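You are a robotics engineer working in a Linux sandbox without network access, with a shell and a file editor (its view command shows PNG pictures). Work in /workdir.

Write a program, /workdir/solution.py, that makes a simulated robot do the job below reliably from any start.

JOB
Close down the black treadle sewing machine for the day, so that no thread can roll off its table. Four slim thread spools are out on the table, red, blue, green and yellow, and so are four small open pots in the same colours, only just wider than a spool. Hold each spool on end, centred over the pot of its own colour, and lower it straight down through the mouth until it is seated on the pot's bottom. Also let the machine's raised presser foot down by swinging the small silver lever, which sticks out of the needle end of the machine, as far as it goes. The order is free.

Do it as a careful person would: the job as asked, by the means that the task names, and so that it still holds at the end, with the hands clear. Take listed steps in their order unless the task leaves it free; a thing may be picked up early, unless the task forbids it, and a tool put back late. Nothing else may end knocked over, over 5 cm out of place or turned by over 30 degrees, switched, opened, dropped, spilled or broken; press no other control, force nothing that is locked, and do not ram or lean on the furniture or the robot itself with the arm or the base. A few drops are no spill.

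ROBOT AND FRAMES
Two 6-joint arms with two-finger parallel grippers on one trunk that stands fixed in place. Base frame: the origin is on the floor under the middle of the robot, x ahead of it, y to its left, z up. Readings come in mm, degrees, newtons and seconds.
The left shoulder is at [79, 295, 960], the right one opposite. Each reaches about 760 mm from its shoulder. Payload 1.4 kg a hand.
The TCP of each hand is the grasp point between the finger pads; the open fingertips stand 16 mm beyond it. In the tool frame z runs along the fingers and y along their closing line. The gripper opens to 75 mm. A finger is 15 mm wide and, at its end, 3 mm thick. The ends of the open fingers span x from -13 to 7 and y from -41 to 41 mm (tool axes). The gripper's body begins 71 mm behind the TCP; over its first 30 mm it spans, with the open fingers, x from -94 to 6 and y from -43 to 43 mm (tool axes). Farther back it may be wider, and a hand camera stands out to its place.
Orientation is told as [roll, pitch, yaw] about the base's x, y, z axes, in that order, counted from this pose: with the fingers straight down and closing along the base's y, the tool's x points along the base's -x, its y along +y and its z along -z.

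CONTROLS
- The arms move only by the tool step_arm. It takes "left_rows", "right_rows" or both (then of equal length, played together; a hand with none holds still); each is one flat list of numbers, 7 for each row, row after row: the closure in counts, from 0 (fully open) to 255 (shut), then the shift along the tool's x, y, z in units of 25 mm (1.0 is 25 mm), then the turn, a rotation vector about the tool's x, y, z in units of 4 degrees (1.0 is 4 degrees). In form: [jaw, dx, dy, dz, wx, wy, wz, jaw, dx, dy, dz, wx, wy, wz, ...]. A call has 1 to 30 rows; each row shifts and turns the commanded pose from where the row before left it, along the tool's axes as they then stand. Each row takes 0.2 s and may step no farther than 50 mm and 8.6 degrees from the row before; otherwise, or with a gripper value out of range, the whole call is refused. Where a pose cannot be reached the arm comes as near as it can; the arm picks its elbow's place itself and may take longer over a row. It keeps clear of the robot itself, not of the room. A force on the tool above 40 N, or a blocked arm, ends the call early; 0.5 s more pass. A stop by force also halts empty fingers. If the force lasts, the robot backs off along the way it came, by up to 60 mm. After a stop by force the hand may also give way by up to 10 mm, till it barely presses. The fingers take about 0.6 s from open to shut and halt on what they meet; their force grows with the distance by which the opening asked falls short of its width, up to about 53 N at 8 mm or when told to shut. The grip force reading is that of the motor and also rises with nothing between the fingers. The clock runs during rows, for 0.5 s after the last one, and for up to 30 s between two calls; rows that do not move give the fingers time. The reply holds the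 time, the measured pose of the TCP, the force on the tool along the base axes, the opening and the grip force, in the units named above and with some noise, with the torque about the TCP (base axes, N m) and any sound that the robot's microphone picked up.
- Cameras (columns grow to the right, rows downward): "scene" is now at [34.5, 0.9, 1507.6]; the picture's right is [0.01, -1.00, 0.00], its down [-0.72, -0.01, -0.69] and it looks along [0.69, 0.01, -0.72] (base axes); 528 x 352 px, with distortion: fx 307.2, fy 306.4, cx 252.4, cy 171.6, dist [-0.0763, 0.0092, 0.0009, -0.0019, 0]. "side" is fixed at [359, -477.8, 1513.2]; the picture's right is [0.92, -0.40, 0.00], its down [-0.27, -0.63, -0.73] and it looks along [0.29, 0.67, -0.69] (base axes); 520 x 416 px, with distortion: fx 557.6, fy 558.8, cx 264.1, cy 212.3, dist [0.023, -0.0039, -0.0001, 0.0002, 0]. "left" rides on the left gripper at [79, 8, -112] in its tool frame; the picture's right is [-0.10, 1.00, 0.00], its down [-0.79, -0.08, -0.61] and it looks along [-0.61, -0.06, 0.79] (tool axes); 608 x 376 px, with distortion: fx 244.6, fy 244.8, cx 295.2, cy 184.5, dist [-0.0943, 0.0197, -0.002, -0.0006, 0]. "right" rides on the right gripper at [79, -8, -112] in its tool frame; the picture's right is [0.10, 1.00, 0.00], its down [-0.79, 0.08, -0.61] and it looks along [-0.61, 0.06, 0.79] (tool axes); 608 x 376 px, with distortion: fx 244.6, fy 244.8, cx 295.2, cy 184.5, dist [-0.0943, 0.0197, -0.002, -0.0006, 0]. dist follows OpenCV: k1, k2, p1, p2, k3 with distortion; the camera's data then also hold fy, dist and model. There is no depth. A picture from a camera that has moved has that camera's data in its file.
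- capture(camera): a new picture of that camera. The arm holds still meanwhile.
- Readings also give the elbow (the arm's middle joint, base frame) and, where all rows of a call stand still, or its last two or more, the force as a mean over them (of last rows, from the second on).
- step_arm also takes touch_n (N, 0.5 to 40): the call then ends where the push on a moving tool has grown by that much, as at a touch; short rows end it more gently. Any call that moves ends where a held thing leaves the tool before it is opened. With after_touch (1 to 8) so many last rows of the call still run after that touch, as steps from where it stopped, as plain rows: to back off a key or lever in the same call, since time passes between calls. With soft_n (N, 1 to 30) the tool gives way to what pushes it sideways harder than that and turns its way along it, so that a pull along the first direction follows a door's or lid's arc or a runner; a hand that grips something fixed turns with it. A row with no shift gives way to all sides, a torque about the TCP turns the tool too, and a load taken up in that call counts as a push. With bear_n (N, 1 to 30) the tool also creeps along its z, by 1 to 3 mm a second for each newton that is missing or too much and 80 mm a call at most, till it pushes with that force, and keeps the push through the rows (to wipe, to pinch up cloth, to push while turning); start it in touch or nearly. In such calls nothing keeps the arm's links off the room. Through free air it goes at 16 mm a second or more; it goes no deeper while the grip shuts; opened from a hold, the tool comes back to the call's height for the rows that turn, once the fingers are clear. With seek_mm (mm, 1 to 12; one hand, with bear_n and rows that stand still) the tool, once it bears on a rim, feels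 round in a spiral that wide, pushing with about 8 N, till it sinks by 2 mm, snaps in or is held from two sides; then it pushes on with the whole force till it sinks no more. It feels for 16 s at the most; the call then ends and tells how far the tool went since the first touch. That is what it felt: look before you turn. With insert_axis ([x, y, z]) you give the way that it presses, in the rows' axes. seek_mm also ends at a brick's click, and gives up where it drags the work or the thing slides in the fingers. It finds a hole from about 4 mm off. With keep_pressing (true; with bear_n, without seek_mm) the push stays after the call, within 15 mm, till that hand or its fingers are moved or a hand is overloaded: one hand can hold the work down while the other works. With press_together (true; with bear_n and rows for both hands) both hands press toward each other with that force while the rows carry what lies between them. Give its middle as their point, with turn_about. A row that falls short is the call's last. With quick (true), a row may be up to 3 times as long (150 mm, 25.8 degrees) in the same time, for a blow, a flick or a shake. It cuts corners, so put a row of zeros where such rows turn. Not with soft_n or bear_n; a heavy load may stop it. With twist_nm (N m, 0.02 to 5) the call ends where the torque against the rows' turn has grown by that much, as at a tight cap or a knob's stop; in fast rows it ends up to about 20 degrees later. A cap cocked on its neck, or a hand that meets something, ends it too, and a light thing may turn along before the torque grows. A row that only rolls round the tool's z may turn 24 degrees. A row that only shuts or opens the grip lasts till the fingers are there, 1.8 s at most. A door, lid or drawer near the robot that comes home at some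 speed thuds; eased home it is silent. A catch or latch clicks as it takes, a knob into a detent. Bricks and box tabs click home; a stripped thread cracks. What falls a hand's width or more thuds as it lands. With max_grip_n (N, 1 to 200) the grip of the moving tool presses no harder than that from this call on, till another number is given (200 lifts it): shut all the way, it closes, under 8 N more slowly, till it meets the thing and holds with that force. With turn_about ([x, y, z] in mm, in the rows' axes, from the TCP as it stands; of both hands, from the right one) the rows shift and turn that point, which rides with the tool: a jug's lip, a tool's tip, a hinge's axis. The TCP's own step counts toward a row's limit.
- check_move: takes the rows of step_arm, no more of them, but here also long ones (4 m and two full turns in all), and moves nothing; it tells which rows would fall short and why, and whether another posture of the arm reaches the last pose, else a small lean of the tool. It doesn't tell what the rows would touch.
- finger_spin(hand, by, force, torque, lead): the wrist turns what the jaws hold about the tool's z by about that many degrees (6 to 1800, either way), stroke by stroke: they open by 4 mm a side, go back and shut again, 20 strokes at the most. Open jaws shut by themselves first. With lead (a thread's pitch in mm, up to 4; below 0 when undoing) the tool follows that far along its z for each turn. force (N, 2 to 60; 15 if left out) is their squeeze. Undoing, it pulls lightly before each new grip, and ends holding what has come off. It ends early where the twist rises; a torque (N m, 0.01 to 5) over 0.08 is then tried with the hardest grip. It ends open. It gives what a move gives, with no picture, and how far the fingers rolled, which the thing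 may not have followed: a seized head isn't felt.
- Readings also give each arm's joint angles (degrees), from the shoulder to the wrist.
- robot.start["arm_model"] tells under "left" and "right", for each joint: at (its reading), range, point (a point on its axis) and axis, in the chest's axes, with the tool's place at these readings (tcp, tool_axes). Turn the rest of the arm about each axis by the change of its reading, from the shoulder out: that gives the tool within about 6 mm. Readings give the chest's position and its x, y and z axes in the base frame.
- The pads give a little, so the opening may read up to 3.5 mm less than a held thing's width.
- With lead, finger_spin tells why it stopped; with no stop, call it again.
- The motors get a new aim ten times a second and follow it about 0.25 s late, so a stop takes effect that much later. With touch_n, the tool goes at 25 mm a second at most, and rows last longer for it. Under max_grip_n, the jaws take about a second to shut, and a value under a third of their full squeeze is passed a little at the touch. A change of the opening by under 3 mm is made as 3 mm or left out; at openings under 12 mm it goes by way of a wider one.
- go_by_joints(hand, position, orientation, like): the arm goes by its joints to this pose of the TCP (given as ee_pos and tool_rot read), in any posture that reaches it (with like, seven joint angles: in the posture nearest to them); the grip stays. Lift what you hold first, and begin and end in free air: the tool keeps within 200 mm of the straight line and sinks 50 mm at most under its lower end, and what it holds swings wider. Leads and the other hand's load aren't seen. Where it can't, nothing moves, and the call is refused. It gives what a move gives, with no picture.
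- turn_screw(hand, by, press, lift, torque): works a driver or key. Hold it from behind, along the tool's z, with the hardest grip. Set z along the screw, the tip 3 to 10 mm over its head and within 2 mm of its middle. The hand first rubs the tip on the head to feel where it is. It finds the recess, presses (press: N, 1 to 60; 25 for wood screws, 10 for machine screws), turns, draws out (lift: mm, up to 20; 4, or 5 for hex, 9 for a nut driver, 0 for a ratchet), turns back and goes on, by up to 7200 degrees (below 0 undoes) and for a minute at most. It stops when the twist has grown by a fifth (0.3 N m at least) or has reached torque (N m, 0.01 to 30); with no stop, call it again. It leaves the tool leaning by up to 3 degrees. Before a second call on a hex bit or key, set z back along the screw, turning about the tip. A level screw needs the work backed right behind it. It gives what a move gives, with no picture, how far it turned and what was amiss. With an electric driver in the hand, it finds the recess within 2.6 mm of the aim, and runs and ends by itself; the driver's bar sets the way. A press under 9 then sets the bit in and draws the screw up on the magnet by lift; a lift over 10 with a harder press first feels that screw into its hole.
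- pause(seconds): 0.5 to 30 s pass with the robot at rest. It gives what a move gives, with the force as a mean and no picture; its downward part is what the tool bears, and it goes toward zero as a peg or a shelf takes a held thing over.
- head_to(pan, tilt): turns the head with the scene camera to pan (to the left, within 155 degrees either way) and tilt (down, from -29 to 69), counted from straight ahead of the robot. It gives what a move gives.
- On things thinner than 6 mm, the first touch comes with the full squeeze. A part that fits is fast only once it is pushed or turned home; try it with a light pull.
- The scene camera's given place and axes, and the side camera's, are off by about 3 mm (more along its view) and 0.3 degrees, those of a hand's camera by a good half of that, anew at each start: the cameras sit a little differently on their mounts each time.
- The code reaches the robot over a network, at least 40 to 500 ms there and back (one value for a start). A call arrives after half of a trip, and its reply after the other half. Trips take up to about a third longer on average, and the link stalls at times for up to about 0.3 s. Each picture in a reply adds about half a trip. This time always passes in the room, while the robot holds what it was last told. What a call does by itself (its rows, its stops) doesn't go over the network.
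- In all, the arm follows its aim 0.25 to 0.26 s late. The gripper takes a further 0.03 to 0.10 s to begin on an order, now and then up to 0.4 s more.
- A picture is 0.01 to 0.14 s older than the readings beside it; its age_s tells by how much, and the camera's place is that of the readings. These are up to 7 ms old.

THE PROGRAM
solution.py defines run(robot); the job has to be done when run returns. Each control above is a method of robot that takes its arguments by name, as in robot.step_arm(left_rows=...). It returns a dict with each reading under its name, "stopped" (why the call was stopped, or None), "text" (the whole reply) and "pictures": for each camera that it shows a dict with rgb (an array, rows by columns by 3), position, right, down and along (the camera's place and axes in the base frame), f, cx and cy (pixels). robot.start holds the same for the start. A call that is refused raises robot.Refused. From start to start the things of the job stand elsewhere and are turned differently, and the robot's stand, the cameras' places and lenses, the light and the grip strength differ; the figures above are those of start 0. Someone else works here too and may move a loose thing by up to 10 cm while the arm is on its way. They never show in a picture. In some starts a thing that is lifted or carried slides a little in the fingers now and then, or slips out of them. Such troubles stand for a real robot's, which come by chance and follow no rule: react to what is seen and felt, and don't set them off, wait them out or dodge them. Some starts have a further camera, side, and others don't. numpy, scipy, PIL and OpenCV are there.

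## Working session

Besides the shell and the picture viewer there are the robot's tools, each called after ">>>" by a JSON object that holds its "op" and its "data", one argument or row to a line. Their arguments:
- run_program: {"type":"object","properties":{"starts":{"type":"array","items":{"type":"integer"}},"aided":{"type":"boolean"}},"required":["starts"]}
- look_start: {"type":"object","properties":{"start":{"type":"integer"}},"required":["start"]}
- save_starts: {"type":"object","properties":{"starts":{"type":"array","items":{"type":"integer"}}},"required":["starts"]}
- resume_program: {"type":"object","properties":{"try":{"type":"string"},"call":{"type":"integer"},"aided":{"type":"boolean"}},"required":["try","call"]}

Start 0 reads:
time: 0.0
left_ee_pos: [329.6, 219.3, 1000.5]
left_tool_rot: [0.4, -0.2, 0.0]
left_wrist_force: [0.6, 0.3, -0.1]
left_moment: [0.0, 0.01, 0.0]
left_grip_width: 75.0
left_finger_force: 0.1
left_joint angles: [14.6, 11.4, 0.0, 87.4, 81.2, 90.4, 14.6]
left_elbow: [129.9, 282.1, 1218.8]
right_ee_pos: [265.2, -60.6, 1000.6]
right_tool_rot: [0.4, 0.2, 0.1]
right_wrist_force: [0.1, -1.8, 0.8]
right_moment: [0.02, -0.01, 0.0]
right_grip_width: 75.0
right_finger_force: 0.0
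right_joint angles: [43.7, 16.4, 0.0, 81.2, 82.3, 89.6, 43.6]
right_elbow: [127.8, -234.8, 1213.2]
chest position: [0.2, -0.1, 959.9]
chest axes: [[1.0, 0.0, 0.0], [0.0, 1.0, 0.0], [0.0, 0.0, 1.0]]
head pan, tilt: [0.7, 46.0]
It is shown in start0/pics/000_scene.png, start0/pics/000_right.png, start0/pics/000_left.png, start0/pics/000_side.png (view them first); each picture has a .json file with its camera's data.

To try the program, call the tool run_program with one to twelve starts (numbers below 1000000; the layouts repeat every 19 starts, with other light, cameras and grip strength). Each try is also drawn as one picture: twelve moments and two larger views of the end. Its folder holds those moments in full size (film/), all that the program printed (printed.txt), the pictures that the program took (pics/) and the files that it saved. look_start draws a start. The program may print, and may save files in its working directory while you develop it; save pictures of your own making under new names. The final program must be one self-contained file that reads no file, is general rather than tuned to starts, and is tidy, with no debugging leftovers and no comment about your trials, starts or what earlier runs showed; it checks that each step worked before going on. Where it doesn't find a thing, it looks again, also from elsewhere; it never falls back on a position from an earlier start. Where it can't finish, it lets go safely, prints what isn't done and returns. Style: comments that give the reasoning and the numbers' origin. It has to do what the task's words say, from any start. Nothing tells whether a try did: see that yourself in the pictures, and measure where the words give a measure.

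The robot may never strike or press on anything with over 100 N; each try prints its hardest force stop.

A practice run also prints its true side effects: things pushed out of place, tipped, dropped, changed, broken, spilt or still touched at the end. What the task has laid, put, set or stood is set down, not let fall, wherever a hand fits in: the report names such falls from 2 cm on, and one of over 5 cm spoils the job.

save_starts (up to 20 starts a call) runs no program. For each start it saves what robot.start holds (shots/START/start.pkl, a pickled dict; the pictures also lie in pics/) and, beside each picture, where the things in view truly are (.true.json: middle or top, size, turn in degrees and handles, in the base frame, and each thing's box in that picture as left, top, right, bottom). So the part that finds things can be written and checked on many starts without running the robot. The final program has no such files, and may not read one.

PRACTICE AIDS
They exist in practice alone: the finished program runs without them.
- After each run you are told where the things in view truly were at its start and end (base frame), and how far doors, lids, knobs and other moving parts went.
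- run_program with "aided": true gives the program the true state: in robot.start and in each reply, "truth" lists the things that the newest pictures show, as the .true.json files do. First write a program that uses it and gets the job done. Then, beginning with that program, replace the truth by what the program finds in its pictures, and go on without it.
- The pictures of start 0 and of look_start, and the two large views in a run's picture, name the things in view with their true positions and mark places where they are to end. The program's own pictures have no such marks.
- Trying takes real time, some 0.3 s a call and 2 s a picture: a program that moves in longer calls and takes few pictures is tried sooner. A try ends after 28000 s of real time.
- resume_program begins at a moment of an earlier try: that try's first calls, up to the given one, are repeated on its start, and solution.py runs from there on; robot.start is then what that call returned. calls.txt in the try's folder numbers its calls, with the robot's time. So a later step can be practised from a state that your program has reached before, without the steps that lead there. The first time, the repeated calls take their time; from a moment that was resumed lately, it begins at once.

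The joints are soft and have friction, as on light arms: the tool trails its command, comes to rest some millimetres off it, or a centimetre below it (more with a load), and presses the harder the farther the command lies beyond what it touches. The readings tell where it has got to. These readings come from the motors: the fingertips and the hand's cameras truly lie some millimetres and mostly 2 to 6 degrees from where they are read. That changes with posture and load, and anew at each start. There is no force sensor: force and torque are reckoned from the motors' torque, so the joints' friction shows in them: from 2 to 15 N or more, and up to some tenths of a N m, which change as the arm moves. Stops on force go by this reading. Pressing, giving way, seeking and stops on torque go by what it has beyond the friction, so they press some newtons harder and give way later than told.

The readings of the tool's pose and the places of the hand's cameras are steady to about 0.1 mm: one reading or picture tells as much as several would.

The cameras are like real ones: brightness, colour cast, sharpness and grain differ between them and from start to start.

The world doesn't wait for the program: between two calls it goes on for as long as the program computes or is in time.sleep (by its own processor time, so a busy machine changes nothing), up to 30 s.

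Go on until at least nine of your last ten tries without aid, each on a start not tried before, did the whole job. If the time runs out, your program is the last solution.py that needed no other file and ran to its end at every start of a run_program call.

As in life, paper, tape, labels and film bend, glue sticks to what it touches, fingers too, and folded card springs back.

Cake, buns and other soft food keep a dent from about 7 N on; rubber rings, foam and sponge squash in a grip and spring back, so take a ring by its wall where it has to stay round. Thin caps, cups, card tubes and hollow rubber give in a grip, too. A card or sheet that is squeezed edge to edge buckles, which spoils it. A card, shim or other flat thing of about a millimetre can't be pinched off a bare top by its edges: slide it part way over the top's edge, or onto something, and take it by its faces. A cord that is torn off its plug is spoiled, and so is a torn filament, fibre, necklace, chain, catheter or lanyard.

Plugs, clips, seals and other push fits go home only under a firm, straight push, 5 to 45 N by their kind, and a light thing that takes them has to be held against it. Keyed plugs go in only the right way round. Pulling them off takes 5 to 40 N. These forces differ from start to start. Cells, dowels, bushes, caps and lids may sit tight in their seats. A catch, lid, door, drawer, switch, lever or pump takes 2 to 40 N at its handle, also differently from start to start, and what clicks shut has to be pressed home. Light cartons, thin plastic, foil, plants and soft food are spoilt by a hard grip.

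```bash
cd /workdir; ls -laR . | head -50; cat start0/pics/*.json; nproc; free -g; python3 -c "import cv2, scipy, numpy; print(cv2.__version__, scipy.__version__, numpy.__version__)"; pip list 2>/dev/null
```

```text
.:
total 16
drwxr-xr-x  4 agent agent 4096 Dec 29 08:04 .
drwxr-xr-x 22 root  root  4096 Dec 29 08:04 ..
drwxr-xr-x  2 agent agent 4096 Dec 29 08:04 pics
drwxr-xr-x  3 agent agent 4096 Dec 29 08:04 start0

./pics:
total 8
drwxr-xr-x 2 agent agent 4096 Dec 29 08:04 .
drwxr-xr-x 4 agent agent 4096 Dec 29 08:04 ..

./start0:
total 12
drwxr-xr-x 3 agent agent 4096 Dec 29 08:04 .
drwxr-xr-x 4 agent agent 4096 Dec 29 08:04 ..
drwxr-xr-x 2 agent agent 4096 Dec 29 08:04 pics

./start0/pics:
total 1228
drwxr-xr-x 2 agent agent   4096 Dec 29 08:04 .
drwxr-xr-x 3 agent agent   4096 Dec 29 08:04 ..
-rw-r--r-- 1 agent agent    276 Jan  1  1970 000_left.json
-rw-r--r-- 1 agent agent 287397 Jan  1  1970 000_left.png
-rw-r--r-- 1 agent agent    275 Jan  1  1970 000_right.json
-rw-r--r-- 1 agent agent 300627 Jan  1  1970 000_right.png
-rw-r--r-- 1 agent agent    270 Jan  1  1970 000_scene.json
-rw-r--r-- 1 agent agent 266031 Jan  1  1970 000_scene.png
-rw-r--r-- 1 agent agent    275 Jan  1  1970 000_side.json
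-rw-r--r-- 1 agent agent 368687 Jan  1  1970 000_side.png
{"position": [250.1, 226.2, 1112.2], "right": [0.0967, 0.9953, 0.0071], "down": [0.7853, -0.0806, 0.6139], "along": [0.6115, -0.0538, -0.7894], "f": 244.6, "cx": 295.2, "cy": 184.5, "fy": 244.8, "dist": [-0.0943, 0.0197, -0.002, -0.0006, 0], "model": "radial", "age_s": 0.016}{"position": [186.4, -69.1, 1113.9], "right": [-0.1005, 0.9949, 0.0074], "down": [0.7889, 0.0752, 0.6099], "along": [0.6062, 0.0671, -0.7925], "f": 244.6, "cx": 295.2, "cy": 184.5, "fy": 244.8, "dist": [-0.0943, 0.0197, -0.002, -0.0006, 0], "model": "radial", "age_s": 0.022}{"position": [34.5, 0.9, 1507.6], "right": [0.0115, -0.9999, 0.0], "down": [-0.7196, -0.0083, -0.6944], "along": [0.6943, 0.008, -0.7196], "f": 307.2, "cx": 252.4, "cy": 171.6, "fy": 306.4, "dist": [-0.0763, 0.0092, 0.0009, -0.0019, 0], "model": "radial", "age_s": 0.02}{"position": [359.0, -477.8, 1513.2], "right": [0.9181, -0.3963, 0.0], "down": [-0.2718, -0.6296, -0.7278], "along": [0.2885, 0.6682, -0.6857], "f": 557.6, "cx": 264.1, "cy": 212.3, "fy": 558.8, "dist": [0.023, -0.0039, -0.0001, 0.0002, 0], "model": "radial", "age_s": 0.097}2
               total        used        free      shared  buff/cache   available
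Mem:               3           0           3           0           0           3
Swap:              0           0           0
4.12.0 1.16.1 2.3.5
```

View /workdir/start0/pics/000_scene.png

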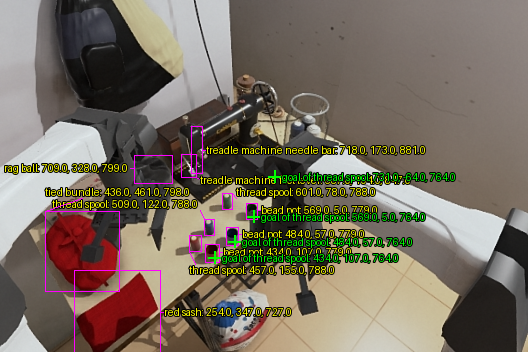

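View /workdir/start0/pics/000_right.png

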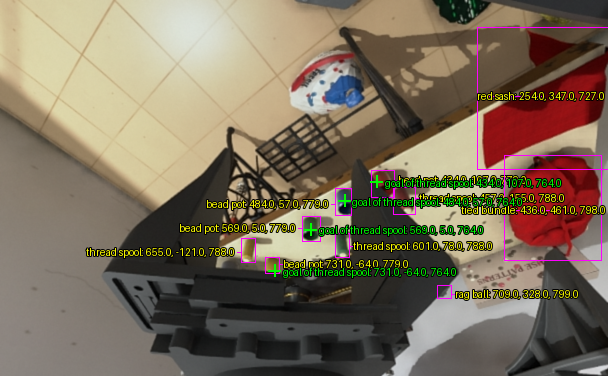

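View /workdir/start0/pics/000_left.png

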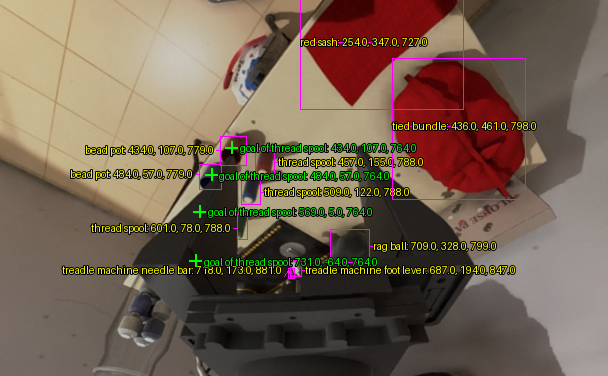

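View /workdir/start0/pics/000_side.png

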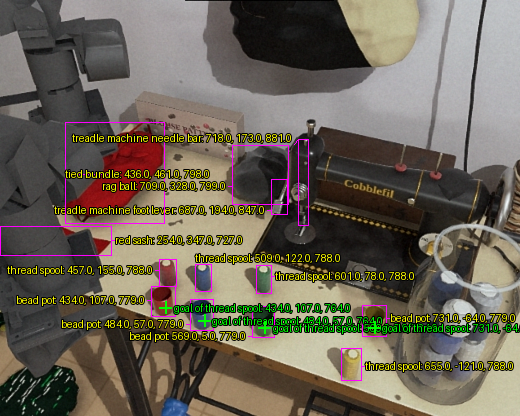

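>>> {"op": "save_starts", "data": {
  "starts": [0,1,2,3,4,5,6,7,8,9,10,11,12,13,14,15,16,17,18]
}}

```text
shots/0: start.pkl, pics/000_scene.true.json, pics/000_right.true.json, pics/000_left.true.json, pics/000_side.true.json
shots/1: start.pkl, pics/000_scene.true.json, pics/000_right.true.json, pics/000_left.true.json, pics/000_side.true.json
shots/2: start.pkl, pics/000_scene.true.json, pics/000_right.true.json, pics/000_left.true.json, pics/000_side.true.json
shots/3: start.pkl, pics/000_scene.true.json, pics/000_right.true.json, pics/000_left.true.json, pics/000_side.true.json
shots/4: start.pkl, pics/000_scene.true.json, pics/000_right.true.json, pics/000_left.true.json, pics/000_side.true.json
shots/5: start.pkl, pics/000_scene.true.json, pics/000_right.true.json, pics/000_left.true.json, pics/000_side.true.json
shots/6: start.pkl, pics/000_scene.true.json, pics/000_right.true.json, pics/000_left.true.json, pics/000_side.true.json
shots/7: start.pkl, pics/000_scene.true.json, pics/000_right.true.json, pics/000_left.true.json, pics/000_side.true.json
shots/8: start.pkl, pics/000_scene.true.json, pics/000_right.true.json, pics/000_left.true.json, pics/000_side.true.json
shots/9: start.pkl, pics/000_scene.true.json, pics/000_right.true.json, pics/000_left.true.json, pics/000_side.true.json
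shots/10: start.pkl, pics/000_scene.true.json, pics/000_right.true.json, pics/000_left.true.json, pics/000_side.true.json
shots/11: start.pkl, pics/000_scene.true.json, pics/000_right.true.json, pics/000_left.true.json, pics/000_side.true.json
shots/12: start.pkl, pics/000_scene.true.json, pics/000_right.true.json, pics/000_left.true.json, pics/000_side.true.json
shots/13: start.pkl, pics/000_scene.true.json, pics/000_right.true.json, pics/000_left.true.json, pics/000_side.true.json
shots/14: start.pkl, pics/000_scene.true.json, pics/000_right.true.json, pics/000_left.true.json, pics/000_side.true.json
shots/15: start.pkl, pics/000_scene.true.json, pics/000_right.true.json, pics/000_left.true.json, pics/000_side.true.json
shots/16: start.pkl, pics/000_scene.true.json, pics/000_right.true.json, pics/000_left.true.json, pics/000_side.true.json
shots/17: start.pkl, pics/000_scene.true.json, pics/000_right.true.json, pics/000_left.true.json, pics/000_side.true.json
shots/18: start.pkl, pics/000_scene.true.json, pics/000_right.true.json, pics/000_left.true.json, pics/000_side.true.json
```

```bash
cd /workdir; ls -R shots | head -40
```

```text
shots:
0
1
10
11
12
13
14
15
16
17
18
2
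3
4
5
6
7
8
9

shots/0:
pics
start.pkl

shots/0/pics:
000_left.json
000_left.png
000_left.true.json
000_right.json
000_right.png
000_right.true.json
000_scene.json
000_scene.png
000_scene.true.json
000_side.json
000_side.png
000_side.true.json

shots/1:
```

```bash
cd /workdir; cat shots/0/pics/000_side.true.json; echo; python3 -c "
import pickle,pprint
s=pickle.load(open('shots/0/start.pkl','rb'))
for k,v in s.items():
    if k=='pictures':
        for c,p in v.items(): print(c,{kk:(vv if kk!='rgb' else vv.shape) for kk,vv in p.items()})
    else: print(k, repr(v))
"
```

```text
{"time_s": 0.0, "things": [{"name": "thread spool", "centre": [457.0, 155.0, 788.0], "size": [25.0, 24.0, 56.0], "yaw": -41.0, "tilt": 0, "foot_top_z": [760.0, 816.0], "box": [159, 259, 176, 286]}, {"name": "bead pot", "centre": [434.0, 107.0, 779.0], "size": [34.0, 34.0, 38.0], "yaw": -101.0, "tilt": 0, "foot_top_z": [760.0, 798.0], "box": [151, 286, 175, 316]}, {"name": "thread spool", "centre": [509.0, 122.0, 788.0], "size": [25.0, 24.0, 56.0], "yaw": -67.0, "tilt": 0, "foot_top_z": [760.0, 816.0], "box": [195, 264, 211, 291]}, {"name": "bead pot", "centre": [484.0, 57.0, 779.0], "size": [34.0, 34.0, 38.0], "yaw": 20.0, "tilt": 0, "foot_top_z": [760.0, 798.0], "box": [190, 299, 213, 330]}, {"name": "thread spool", "centre": [601.0, 78.0, 788.0], "size": [25.0, 24.0, 56.0], "yaw": 122.0, "tilt": 0, "foot_top_z": [760.0, 816.0], "box": [256, 265, 271, 293]}, {"name": "bead pot", "centre": [569.0, 5.0, 779.0], "size": [34.0, 34.0, 38.0], "yaw": -110.0, "tilt": 0, "foot_top_z": [760.0, 798.0], "box": [252, 306, 274, 337]}, {"name": "thread spool", "centre": [655.0, -121.0, 788.0], "size": [25.0, 24.0, 56.0], "yaw": -65.0, "tilt": 0, "foot_top_z": [760.0, 816.0], "box": [341, 348, 361, 380]}, {"name":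 "bead pot", "centre": [731.0, -64.0, 779.0], "size": [34.0, 34.0, 38.0], "yaw": -143.0, "tilt": 0, "foot_top_z": [760.0, 798.0], "box": [362, 305, 386, 336]}, {"name": "treadle machine foot lever", "centre": [687.0, 194.0, 847.0], "handles": [[674.0, 185.0, 836.0]], "moves": "turns", "axis": [0.71, -0.71, 0.0], "pivot": [716.0, 218.0, 874.0], "now": 50.0, "shut_open": [0.0, 50.0], "box": [271, 179, 287, 214]}, {"name": "red sash", "centre": [254.0, 347.0, 727.0], "corners": [[386.0, 294.0, 762.0], [258.0, 422.0, 668.0], [176.0, 344.0, 605.0], [292.0, 226.0, 761.0]], "top_z": 766.0, "own_corners": [[176.0, 344.0, 605.0], [292.0, 226.0, 761.0], [386.0, 294.0, 762.0], [258.0, 421.0, 627.0]], "lies_open": 0.54, "box": [0, 226, 111, 255]}, {"name": "tied bundle", "centre": [436.0, 461.0, 798.0], "size": [147.0, 272.0, 77.0], "yaw": -45.0, "tilt": 0, "foot_top_z": [760.0, 837.0], "box": [65, 122, 164, 223]}, {"name": "treadle machine needle bar", "centre": [718.0, 173.0, 881.0], "moves": "slides", "axis": [0.0, 0.0, -1.0], "now": 0.0, "shut_open": [0.0, 28.0], "box": [298, 139, 308, 225]}, {"name": "rag ball", "centre": [709.0, 328.0, 799.0], "size": [105.0, 148.0, 78.0], "yaw": -45.0, "tilt": 0, "foot_top_z": [760.0, 838.0], "box": [232, 145, 288, 204]}]}
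stopped None
text 'time: 0.0\nleft_ee_pos: [329.6, 219.3, 1000.5]\nleft_tool_rot: [0.4, -0.2, 0.0]\nleft_wrist_force: [0.6, 0.3, -0.1]\nleft_moment: [0.0, 0.01, 0.0]\nleft_grip_width: 75.0\nleft_finger_force: 0.1\nleft_joint angles: [14.6, 11.4, 0.0, 87.4, 81.2, 90.4, 14.6]\nleft_elbow: [129.9, 282.1, 1218.8]\nright_ee_pos: [265.2, -60.6, 1000.6]\nright_tool_rot: [0.4, 0.2, 0.1]\nright_wrist_force: [0.1, -1.8, 0.8]\nright_moment: [0.02, -0.01, 0.0]\nright_grip_width: 75.0\nright_finger_force: 0.0\nright_joint angles: [43.7, 16.4, 0.0, 81.2, 82.3, 89.6, 43.6]\nright_elbow: [127.8, -234.8, 1213.2]\nchest position: [0.2, -0.1, 959.9]\nchest axes: [[1.0, 0.0, 0.0], [0.0, 1.0, 0.0], [0.0, 0.0, 1.0]]\nhead pan, tilt: [0.7, 46.0]'
time 0.0
left_ee_pos [329.6, 219.3, 1000.5]
left_tool_rot [0.4, -0.2, 0.0]
left_wrist_force [0.6, 0.3, -0.1]
left_moment [0.0, 0.01, 0.0]
left_grip_width 75.0
left_finger_force 0.1
left_joint angles [14.6, 11.4, 0.0, 87.4, 81.2, 90.4, 14.6]
left_elbow [129.9, 282.1, 1218.8]
right_ee_pos [265.2, -60.6, 1000.6]
right_tool_rot [0.4, 0.2, 0.1]
right_wrist_force [0.1, -1.8, 0.8]
right_moment [0.02, -0.01, 0.0]
right_grip_width 75.0
right_finger_force 0.0
right_joint angles [43.7, 16.4, 0.0, 81.2, 82.3, 89.6, 43.6]
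right_elbow [127.8, -234.8, 1213.2]
chest position [0.2, -0.1, 959.9]
chest axes [[1.0, 0.0, 0.0], [0.0, 1.0, 0.0], [0.0, 0.0, 1.0]]
head pan, tilt [0.7, 46.0]
scene {'position': array([3.4500e+01, 9.0000e-01, 1.5076e+03]), 'right': array([ 0.0115, -0.9999,  0.    ]), 'down': array([-0.7196, -0.0083, -0.6944]), 'along': array([ 0.6943,  0.008 , -0.7196]), 'f': 307.2, 'cx': 252.4, 'cy': 171.6, 'fy': 306.4, 'dist': array([-0.0763,  0.0092,  0.0009, -0.0019,  0.    ]), 'model': 'radial', 'age_s': 0.02, 'rgb': (352, 528, 3)}
right {'position': array([ 186.4,  -69.1, 1113.9]), 'right': array([-0.1005,  0.9949,  0.0074]), 'down': array([0.7889, 0.0752, 0.6099]), 'along': array([ 0.6062,  0.0671, -0.7925]), 'f': 244.6, 'cx': 295.2, 'cy': 184.5, 'fy': 244.8, 'dist': array([-0.0943,  0.0197, -0.002 , -0.0006,  0.    ]), 'model': 'radial', 'age_s': 0.022, 'rgb': (376, 608, 3)}
left {'position': array([ 250.1,  226.2, 1112.2]), 'right': array([0.0967, 0.9953, 0.0071]), 'down': array([ 0.7853, -0.0806,  0.6139]), 'along': array([ 0.6115, -0.0538, -0.7894]), 'f': 244.6, 'cx': 295.2, 'cy': 184.5, 'fy': 244.8, 'dist': array([-0.0943,  0.0197, -0.002 , -0.0006,  0.    ]), 'model': 'radial', 'age_s': 0.016, 'rgb': (376, 608, 3)}
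side {'position': array([ 359. , -477.8, 1513.2]), 'right': array([ 0.9181, -0.3963,  0.    ]), 'down': array([-0.2718, -0.6296, -0.7278]), 'along': array([ 0.2885,  0.6682, -0.6857]), 'f': 557.6, 'cx': 264.1, 'cy': 212.3, 'fy': 558.8, 'dist': array([ 0.023 , -0.0039, -0.0001,  0.0002,  0.    ]), 'model': 'radial', 'age_s': 0.097, 'rgb': (416, 520, 3)}
arm_model {'left': {'at': [14.63, 11.38, 0.0, 87.36, 81.18, 90.4, 14.64], 'range': [[-148.0, 173.0], [-88.0, 118.0], [0.0, 0.0], [2.0, 175.0], [-88.0, 88.0], [2.0, 178.0], [-118.0, 118.0]], 'point': [[60.0, 300.0, -40.9], [79.3, 294.9, 0.0], [79.3, 294.9, 0.0], [129.8, 281.8, 258.8], [372.9, 218.3, 280.9], [411.2, 208.3, 206.9], [373.1, 218.5, 171.6]], 'axis': [[0.0, 0.0, -1.0], [0.2526, 0.9676, 0.0], [0.0, 0.0, 0.0], [0.2526, 0.9676, 0.0], [0.2526, 0.9676, 0.0], [0.9676, -0.2526, 0.0013], [-0.003, -0.0063, 1.0]], 'slides': [False, False, False, False, False, False, False], 'tcp': [329.5, 219.3, 40.4], 'tool_axes': [[-1.0, 0.0, -0.003], [-0.0001, 1.0, 0.0063], [0.003, 0.0063, -1.0]]}, 'right': {'at': [43.7, 16.37, 0.0, 81.16, 82.33, 89.59, 43.59], 'range': [[-148.0, 173.0], [-88.0, 118.0], [0.0, 0.0], [2.0, 175.0], [-88.0, 88.0], [2.0, 178.0], [-118.0, 118.0]], 'point': [[60.0, -300.0, -40.9], [74.4, -286.2, 0.0], [74.4, -286.2, 0.0], [128.2, -234.8, 253.3], [309.5, -61.5, 280.7], [338.2, -34.1, 206.8], [309.6, -61.2, 171.4]], 'axis': [[0.0, 0.0, 1.0], [-0.6908, 0.723, 0.0], [0.0, 0.0, 0.0], [-0.6908, 0.723, 0.0], [-0.6908, 0.723, 0.0], [-0.723, -0.6908, -0.0025], [-0.0032, 0.0069, -1.0]], 'slides': [False, False, False, False, False, False, False], 'tcp': [265.1, -60.4, 40.5], 'tool_axes': [[-1.0, -0.002, 0.0032], [-0.002, 1.0, 0.0069], [-0.0032, 0.0069, -1.0]]}}
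```

```bash
cd /workdir; python3 -c "
import json,glob
for i in range(19):
    d={}
    for f in glob.glob(f'shots/{i}/pics/*.true.json'):
        j=json.load(open(f))
        print(type(j)) if i==0 else None
        break
"
mkdir -p v; python3 -c "
from PIL import Image
for cam in ['scene','side']:
  for k in range(0,19,6):
    ims=[Image.open(f'shots/{i}/pics/000_{cam}.png') for i in range(k,min(19,k+6))]
    w,h=max(i.size[0] for i in ims),max(i.size[1] for i in ims)
    M=Image.new('RGB',(w*3,h*2))
    for n,im in enumerate(ims): M.paste(im,((n%3)*w,(n//3)*h))
    M.save(f'v/{cam}_{k}.png'); print([i.size for i in ims])
"
```

```text
<class 'dict'>
[(528, 352), (528, 352), (528, 352), (528, 352), (528, 352), (528, 352)]
[(528, 352), (528, 352), (528, 352), (528, 352), (528, 352), (528, 352)]
[(528, 352), (528, 352), (528, 352), (528, 352), (528, 352), (528, 352)]
[(528, 352)]
[(520, 416), (520, 416), (520, 416), (520, 416), (520, 416), (520, 416)]
[(520, 416), (520, 416), (520, 416), (520, 416), (520, 416), (520, 416)]
[(520, 416), (520, 416), (520, 416), (520, 416), (520, 416), (520, 416)]
[(520, 416)]
```

View /workdir/v/scene_0.png

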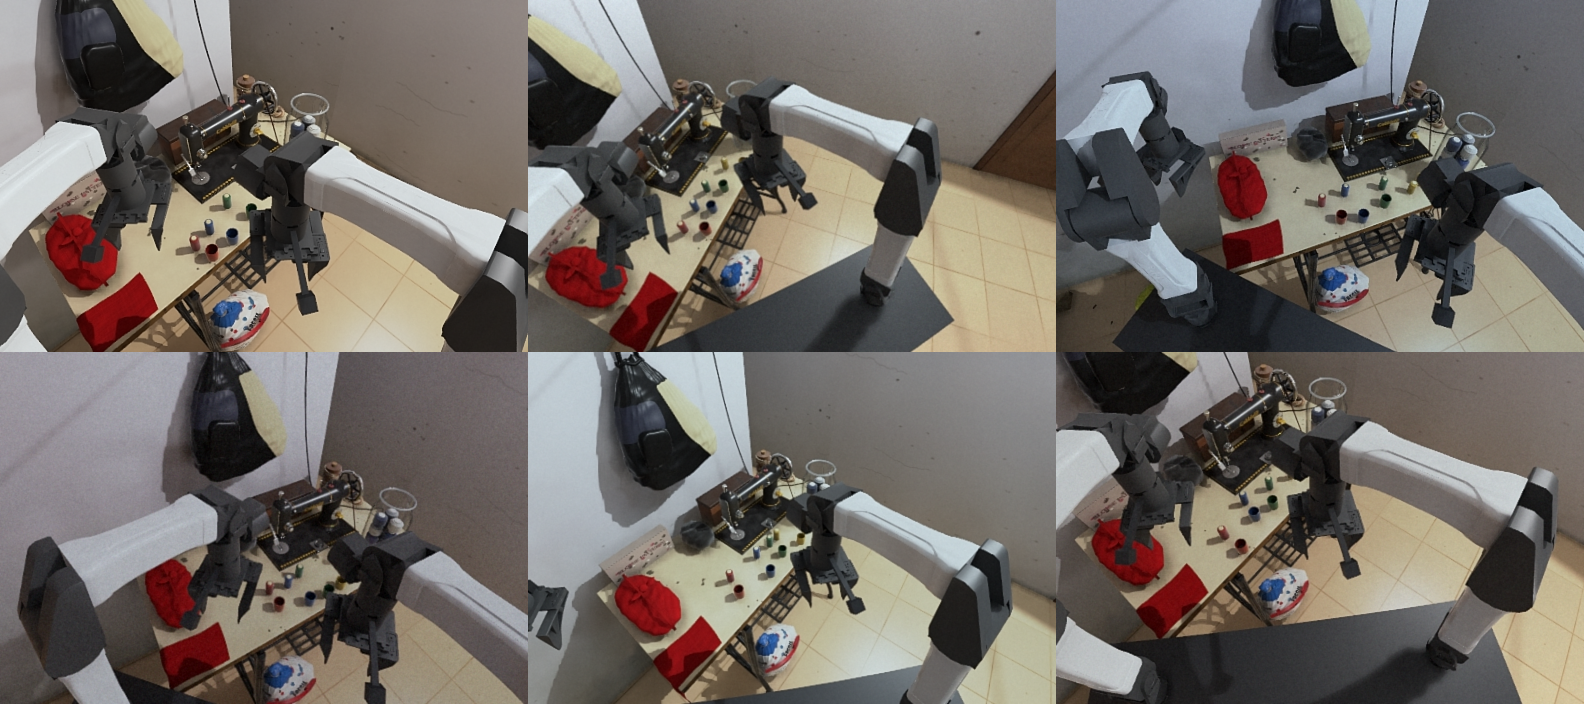

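View /workdir/v/side_0.png

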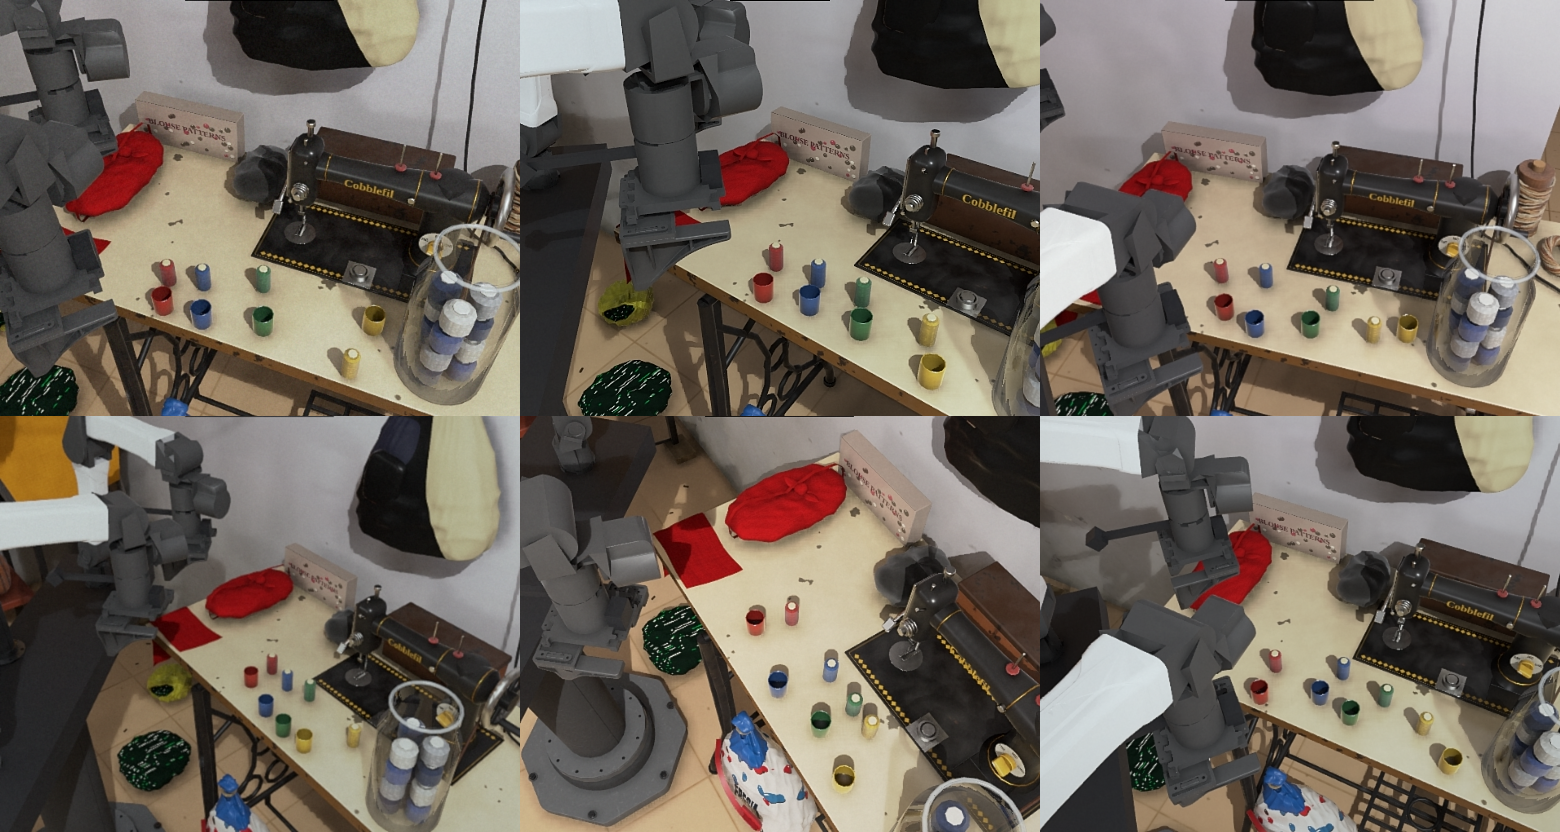

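```bash
cd /workdir; cat > tr.py <<'E'
import json,glob,pickle
def truth(i):
    T=[]
    for f in sorted(glob.glob(f'shots/{i}/pics/*.true.json')):
        for t in json.load(open(f))['things']:
            if not any(u['name']==t['name'] and u['centre']==t['centre'] for u in T): T.append(t)
    return T
def start(i): return pickle.load(open(f'shots/{i}/start.pkl','rb'))
E
python3 -c "
from tr import *
for i in range(19):
    T=truth(i); s=start(i)
    print('==',i,list(s['pictures']),s['left_ee_pos'],s['right_ee_pos'],s['chest position'],s['head pan, tilt'])
    print(' spool',[(t['centre'][:2]) for t in T if t['name']=='thread spool'],set((tuple(t['size']),t['tilt'],tuple(t['foot_top_z'])) for t in T if t['name']=='thread spool'))
    print(' pot',[(t['centre'][:2]) for t in T if t['name']=='bead pot'],set((tuple(t['size']),t['tilt'],tuple(t['foot_top_z'])) for t in T if t['name']=='bead pot'))
    print(' lever',[(t['handles'],t['pivot'],t['axis'],t['now'],t['shut_open']) for t in T if 'lever' in t['name']], [t['centre'] for t in T if 'needle' in t['name']])
    print(' other',[(t['name'],t['centre']) for t in T if t['name'] not in ('thread spool','bead pot') and 'treadle' not in t['name']], [t['name'] for t in T if 'treadle' in t['name'] and 'lever' not in t['name'] and 'needle' not in t['name']])
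" | sed 's/\.0//g'
```

```text
== 0 ['scene', 'right', 'left', 'side'] [329.6, 219.3, 1000.5] [265.2, -60.6, 1000.6] [0.2, -0.1, 959.9] [0.7, 46]
 spool [[457, 155], [509, 122], [601, 78], [655, -121]] {((25, 24, 56), 0, (760, 816))}
 pot [[434, 107], [484, 57], [569, 5], [731, -64]] {((34, 34, 38), 0, (760, 798))}
 lever [([[674, 185, 836]], [716, 218, 874], [0.71, -0.71, 0], 50, [0, 50])] [[718, 173, 881]]
 other [('red sash', [254, 347, 727]), ('tied bundle', [436, 461, 798]), ('rag ball', [709, 328, 799])] []
== 1 ['scene', 'right', 'left', 'side'] [301.4, 139.6, 1000.8] [295.5, -153.2, 1023.6] [0, -0, 960] [-24.9, 50.9]
 spool [[473, 98], [537, 46], [598, -8], [673, -100]] {((25, 24, 56), 0, (760, 816))}
 pot [[443, 35], [513, -5], [580, -66], [653, -165]] {((34, 34, 38), 0, (760, 798))}
 lever [([[674, 114, 836]], [716, 147, 874], [0.71, -0.71, 0], 50, [0, 50])] [[718, 102, 881]]
 other [('red sash', [254, 276, 727]), ('tied bundle', [436, 390, 798])] []
== 2 ['scene', 'right', 'left', 'side'] [237.5, 489.7, 998.6] [257.6, -92.1, 1000.1] [-0, 0.1, 960] [24.8, 50]
 spool [[490, 193], [559, 140], [639, 33], [665, -61]] {((25, 24, 56), 0, (760, 816))}
 pot [[463, 117], [495, 57], [579, 8], [721, -82]] {((34, 34, 38), 0, (760, 798))}
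 lever [([[674, 185, 836]], [716, 218, 874], [0.71, -0.71, 0], 50, [0, 50])] []
 other [('tied bundle', [436, 461, 798]), ('red sash', [254, 347, 727]), ('pattern box', [618, 519, 812])] []
== 3 ['scene', 'right', 'left', 'side'] [293.6, 159.1, 1000.4] [256.7, -93.2, 1000.1] [-0.1, 0.1, 960] [15.2, 42.5]
 spool [[520, 102], [559, 50], [609, 22], [699, -99]] {((25, 24, 56), 0, (760, 816))}
 pot [[477, 62], [518, -25], [559, -78], [603, -114]] {((34, 34, 38), 0, (760, 798))}
 lever [([[674, 114, 836]], [716, 147, 874], [0.71, -0.71, 0], 50, [0, 50])] [[718, 103, 881]]
 other [('red sash', [254, 277, 727]), ('tied bundle', [436, 390, 798])] []
== 4 ['scene', 'right', 'left', 'side'] [265, 460.9, 998.3] [298.5, -147.8, 1000.3] [-0.1, 0, 959.9] [-7.9, 44.3]
 spool [[539, 93], [629, -3], [677, -56], [709, -88]] {((25, 24, 56), 0, (760, 816))}
 pot [[479, 65], [547, -46], [630, -99], [682, -179]] {((34, 34, 38), 0, (760, 798))}
 lever [([[709, 79, 836]], [751, 112, 874], [0.71, -0.71, 0], 50, [0, 50])] []
 other [('tied bundle', [471, 355, 798]), ('red sash', [289, 241, 727]), ('pattern box', [653, 413, 812])] []
== 5 ['scene', 'right', 'left', 'side'] [318.1, 234.9, 999.8] [262.1, -78.5, 1000.4] [-0, -0.1, 960] [-7.3, 58.2]
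 spool [[457, 185], [576, 124], [626, 42], [667, -33]] {((25, 24, 56), 0, (760, 816))}
 pot [[410, 133], [516, 93], [553, 35], [677, -107]] {((34, 34, 38), 0, (760, 798))}
 lever [([[674, 185, 836]], [716, 218, 874], [0.71, -0.71, 0], 50, [0, 50])] [[718, 173, 881]]
 other [('red sash', [254, 347, 727]), ('tied bundle', [436, 461, 798]), ('rag ball', [709, 328, 799])] []
== 6 ['scene', 'right', 'left', 'side'] [234.9, 487.2, 999.7] [266.6, -60.8, 1000.1] [-0.1, -0, 960.1] [-2.4, 52.2]
 spool [[472, 190], [577, 95], [628, 41], [719, -23]] {((25, 24, 56), 0, (760, 816))}
 pot [[416, 130], [512, 65], [571, -17], [699, -75]] {((34, 34, 38), 0, (760, 798))}
 lever [([[674, 185, 836]], [716, 218, 874], [0.71, -0.71, 0], 50, [0, 50])] []
 other [('tied bundle', [436, 461, 798]), ('red sash', [254, 347, 727]), ('pattern box', [618, 519, 812])] []
== 7 ['scene', 'right', 'left', 'side'] [319.3, 229.2, 1002.1] [261.6, -79.3, 1027] [-0.1, 0.1, 960.1] [6.1, 59.8]
 spool [[507, 148], [571, 113], [619, 84], [687, -20]] {((25, 24, 56), 0, (760, 816))}
 pot [[438, 156], [527, 62], [591, 40], [680, -107]] {((34, 34, 38), 0, (760, 798))}
 lever [([[674, 185, 836]], [716, 218, 874], [0.71, -0.71, 0], 50, [0, 50])] [[718, 173, 881]]
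 other [('red sash', [254, 347, 727]), ('tied bundle', [436, 461, 798])] []
== 8 ['scene', 'right', 'left', 'side'] [286.5, 169.8, 1000.3] [257.6, -88.7, 1001.2] [-0, 0.1, 959.9] [-9.8, 61.9]
 spool [[463, 166], [581, 106], [622, 57], [672, 31]] {((25, 24, 56), 0, (760, 816))}
 pot [[433, 106], [525, 55], [575, 19], [692, -78]] {((34, 34, 38), 0, (760, 798))}
 lever [([[674, 185, 836]], [716, 218, 874], [0.71, -0.71, 0], 50, [0, 50])] [[718, 173, 881]]
 other [('red sash', [254, 347, 727]), ('tied bundle', [436, 461, 798])] []
== 9 ['scene', 'right', 'left', 'side'] [273.8, 190.6, 1028.2] [263.9, -65.8, 1000.7] [-0, -0.1, 959.9] [25.4, 45.9]
 spool [[506, 192], [569, 93], [622, 57], [693, -114]] {((25, 24, 56), 0, (760, 816))}
 pot [[458, 120], [508, 81], [593, 16], [653, -70]] {((34, 34, 38), 0, (760, 798))}
 lever [([[674, 185, 836]], [716, 218, 874], [0.71, -0.71, 0], 50, [0, 50])] []
 other [('red sash', [254, 347, 727]), ('tied bundle', [436, 461, 798])] []
== 10 ['scene', 'right', 'left', 'side'] [276.5, 441.3, 999.5] [276.2, -186.4, 1025.9] [-0.1, 0, 960.2] [-15.5, 48.3]
 spool [[499, 105], [581, 2], [574, -121], [564, -199]] {((25, 24, 56), 0, (760, 816))}
 pot [[507, 50], [505, -15], [489, -83], [476, -211]] {((34, 34, 38), 0, (760, 798))}
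 lever [([[707, -46, 836]], [760, -52, 874], [0, -1, 0], 50, [0, 50])] []
 other [('thread cop', [509, -368, 921]), ('thread cop', [510, -363, 876]), ('thread cop', [554, -346, 921]), ('thread cop', [511, -359, 831]), ('tall plastic jar', [538, -370, 887]), ('thread cop', [558, -348, 876]), ('thread cop', [551, -396, 921])] []
== 11 ['scene', 'right', 'left', 'side'] [255.5, 470.9, 999.5] [249.9, -112.8, 1026.7] [0.1, 0, 960] [-2.6, 51.7]
 spool [[474, 135], [587, 38], [608, -23], [690, -109]] {((25, 24, 56), 0, (760, 816))}
 pot [[457, 65], [496, 2], [540, -35], [642, -134]] {((34, 34, 38), 0, (760, 798))}
 lever [([[674, 114, 836]], [716, 147, 874], [0.71, -0.71, 0], 50, [0, 50])] []
 other [('tied bundle', [436, 390, 798]), ('red sash', [254, 276, 727]), ('pattern box', [618, 448, 812])] []
== 12 ['scene', 'right', 'left', 'side'] [275.3, 444.7, 997.4] [306, -130.6, 1000.5] [-0.1, -0.1, 960] [-10.2, 50.7]
 spool [[592, 94], [585, 18], [587, -124], [550, -223]] {((25, 24, 56), 0, (760, 816))}
 pot [[513, 110], [476, 15], [510, -87], [494, -205]] {((34, 34, 38), 0, (760, 798))}
 lever [([[707, -46, 836]], [760, -52, 874], [0, -1, 0], 50, [0, 50])] []
 other [('thread cop', [509, -368, 921]), ('thread cop', [510, -363, 876]), ('thread cop', [554, -346, 921]), ('thread cop', [511, -359, 831]), ('thread cop', [558, -348, 876]), ('tall plastic jar', [538, -370, 887]), ('thread cop', [551, -396, 921])] []
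== 13 ['scene', 'right', 'left', 'side'] [257.3, 469.6, 998.6] [294.9, -150.7, 1020.5] [-0.1, -0, 960.1] [16, 59]
 spool [[460, 115], [571, 37], [633, -19], [701, -86]] {((25, 24, 56), 0, (760, 816))}
 pot [[476, 56], [488, -17], [578, -71], [722, -134]] {((34, 34, 38), 0, (760, 798))}
 lever [([[674, 114, 836]], [716, 147, 874], [0.71, -0.71, 0], 50, [0, 50])] []
 other [('tied bundle', [436, 390, 798]), ('red sash', [254, 276, 727]), ('pattern box', [618, 448, 812])] []
== 14 ['scene', 'right', 'left', 'side'] [314.9, 236.8, 999.5] [263.1, -75.8, 1000.8] [-0, -0, 960.1] [3, 51.8]
 spool [[480, 179], [537, 130], [602, 35], [648, 13]] {((25, 24, 56), 0, (760, 816))}
 pot [[442, 134], [477, 72], [535, 18], [620, -86]] {((34, 34, 38), 0, (760, 798))}
 lever [([[674, 185, 836]], [716, 218, 874], [0.71, -0.71, 0], 50, [0, 50])] [[718, 173, 881]]
 other [('red sash', [254, 347, 727]), ('tied bundle', [436, 461, 798])] []
== 15 ['scene', 'right', 'left', 'side'] [309.9, 123.6, 1000.9] [310.8, -122.8, 1000.7] [-0.1, -0.1, 959.9] [-21, 60.9]
 spool [[556, 45], [594, 14], [667, -30], [696, -133]] {((25, 24, 56), 0, (760, 816))}
 pot [[492, 9], [544, -54], [611, -79], [688, -211]] {((34, 34, 38), 0, (760, 798))}
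 lever [([[709, 79, 836]], [751, 112, 874], [0.71, -0.71, 0], 50, [0, 50])] []
 other [('red sash', [289, 241, 727]), ('tied bundle', [471, 355, 798])] []
== 16 ['scene', 'right', 'left', 'side'] [233.7, 485.8, 999.2] [256.6, -90, 1000.6] [-0.1, -0, 960.1] [3, 54.7]
 spool [[512, 182], [565, 132], [607, 70], [714, -65]] {((25, 24, 56), 0, (760, 816))}
 pot [[415, 129], [482, 64], [567, -25], [672, -103]] {((34, 34, 38), 0, (760, 798))}
 lever [([[674, 185, 836]], [716, 218, 874], [0.71, -0.71, 0], 50, [0, 50])] []
 other [('tied bundle', [436, 461, 798]), ('red sash', [254, 347, 727]), ('pattern box', [618, 519, 812])] []
== 17 ['scene', 'right', 'left', 'side'] [234.1, 493.7, 1022.8] [267.6, -49.5, 1001] [0, -0.1, 960.1] [11.6, 43.6]
 spool [[482, 199], [535, 134], [625, 17], [663, -37]] {((25, 24, 56), 0, (760, 816))}
 pot [[426, 147], [452, 76], [581, 47], [721, -51]] {((34, 34, 38), 0, (760, 798))}
 lever [([[674, 185, 836]], [716, 218, 874], [0.71, -0.71, 0], 50, [0, 50])] []
 other [('tied bundle', [436, 461, 798]), ('red sash', [254, 347, 727]), ('pattern box', [618, 519, 812])] []
== 18 ['scene', 'right', 'left', 'side'] [301.5, 146.1, 1000.7] [261.7, -73.2, 1000.6] [0.1, 0.2, 960.1] [10.3, 51.5]
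 spool [[495, 113], [536, 77], [647, -29], [718, -115]] {((25, 24, 56), 0, (760, 816))}
 pot [[457, 64], [479, -10], [584, -55], [651, -142]] {((34, 34, 38), 0, (760, 798))}
 lever [([[674, 114, 836]], [716, 147, 874], [0.71, -0.71, 0], 50, [0, 50])] [[718, 103, 881]]
 other [('red sash', [254, 277, 727]), ('tied bundle', [436, 390, 798])] []
```

```bash
cd /workdir; python3 -c "
from PIL import Image
import json
M=Image.new('RGB',(1500,1000))
for n,i in enumerate([0,1,2,4,10,12]):
    im=Image.open(f'shots/{i}/pics/000_side.png')
    T=json.load(open(f'shots/{i}/pics/000_side.true.json'))['things']
    b=[t['box'] for t in T if 'lever' in t['name']]
    if not b: continue
    b=b[0]; cx,cy=(b[0]+b[2])//2+10,(b[1]+b[3])//2
    M.paste(im.crop((cx-62,cy-62,cx+63,cy+63)).resize((500,500),Image.BICUBIC),((n%3)*500,(n//3)*500))
M.save('v/a.png')
M=Image.new('RGB',(608*3,376*3))
for n,(i,c) in enumerate([(0,'left'),(1,'left'),(3,'left'),(0,'right'),(10,'right'),(12,'right'),(10,'scene'),(12,'scene'),(10,'side')]):
    M.paste(Image.open(f'shots/{i}/pics/000_{c}.png'),((n%3)*608,(n//3)*376))
M.save('v/b.png')
"
```

```text
(no output)
```

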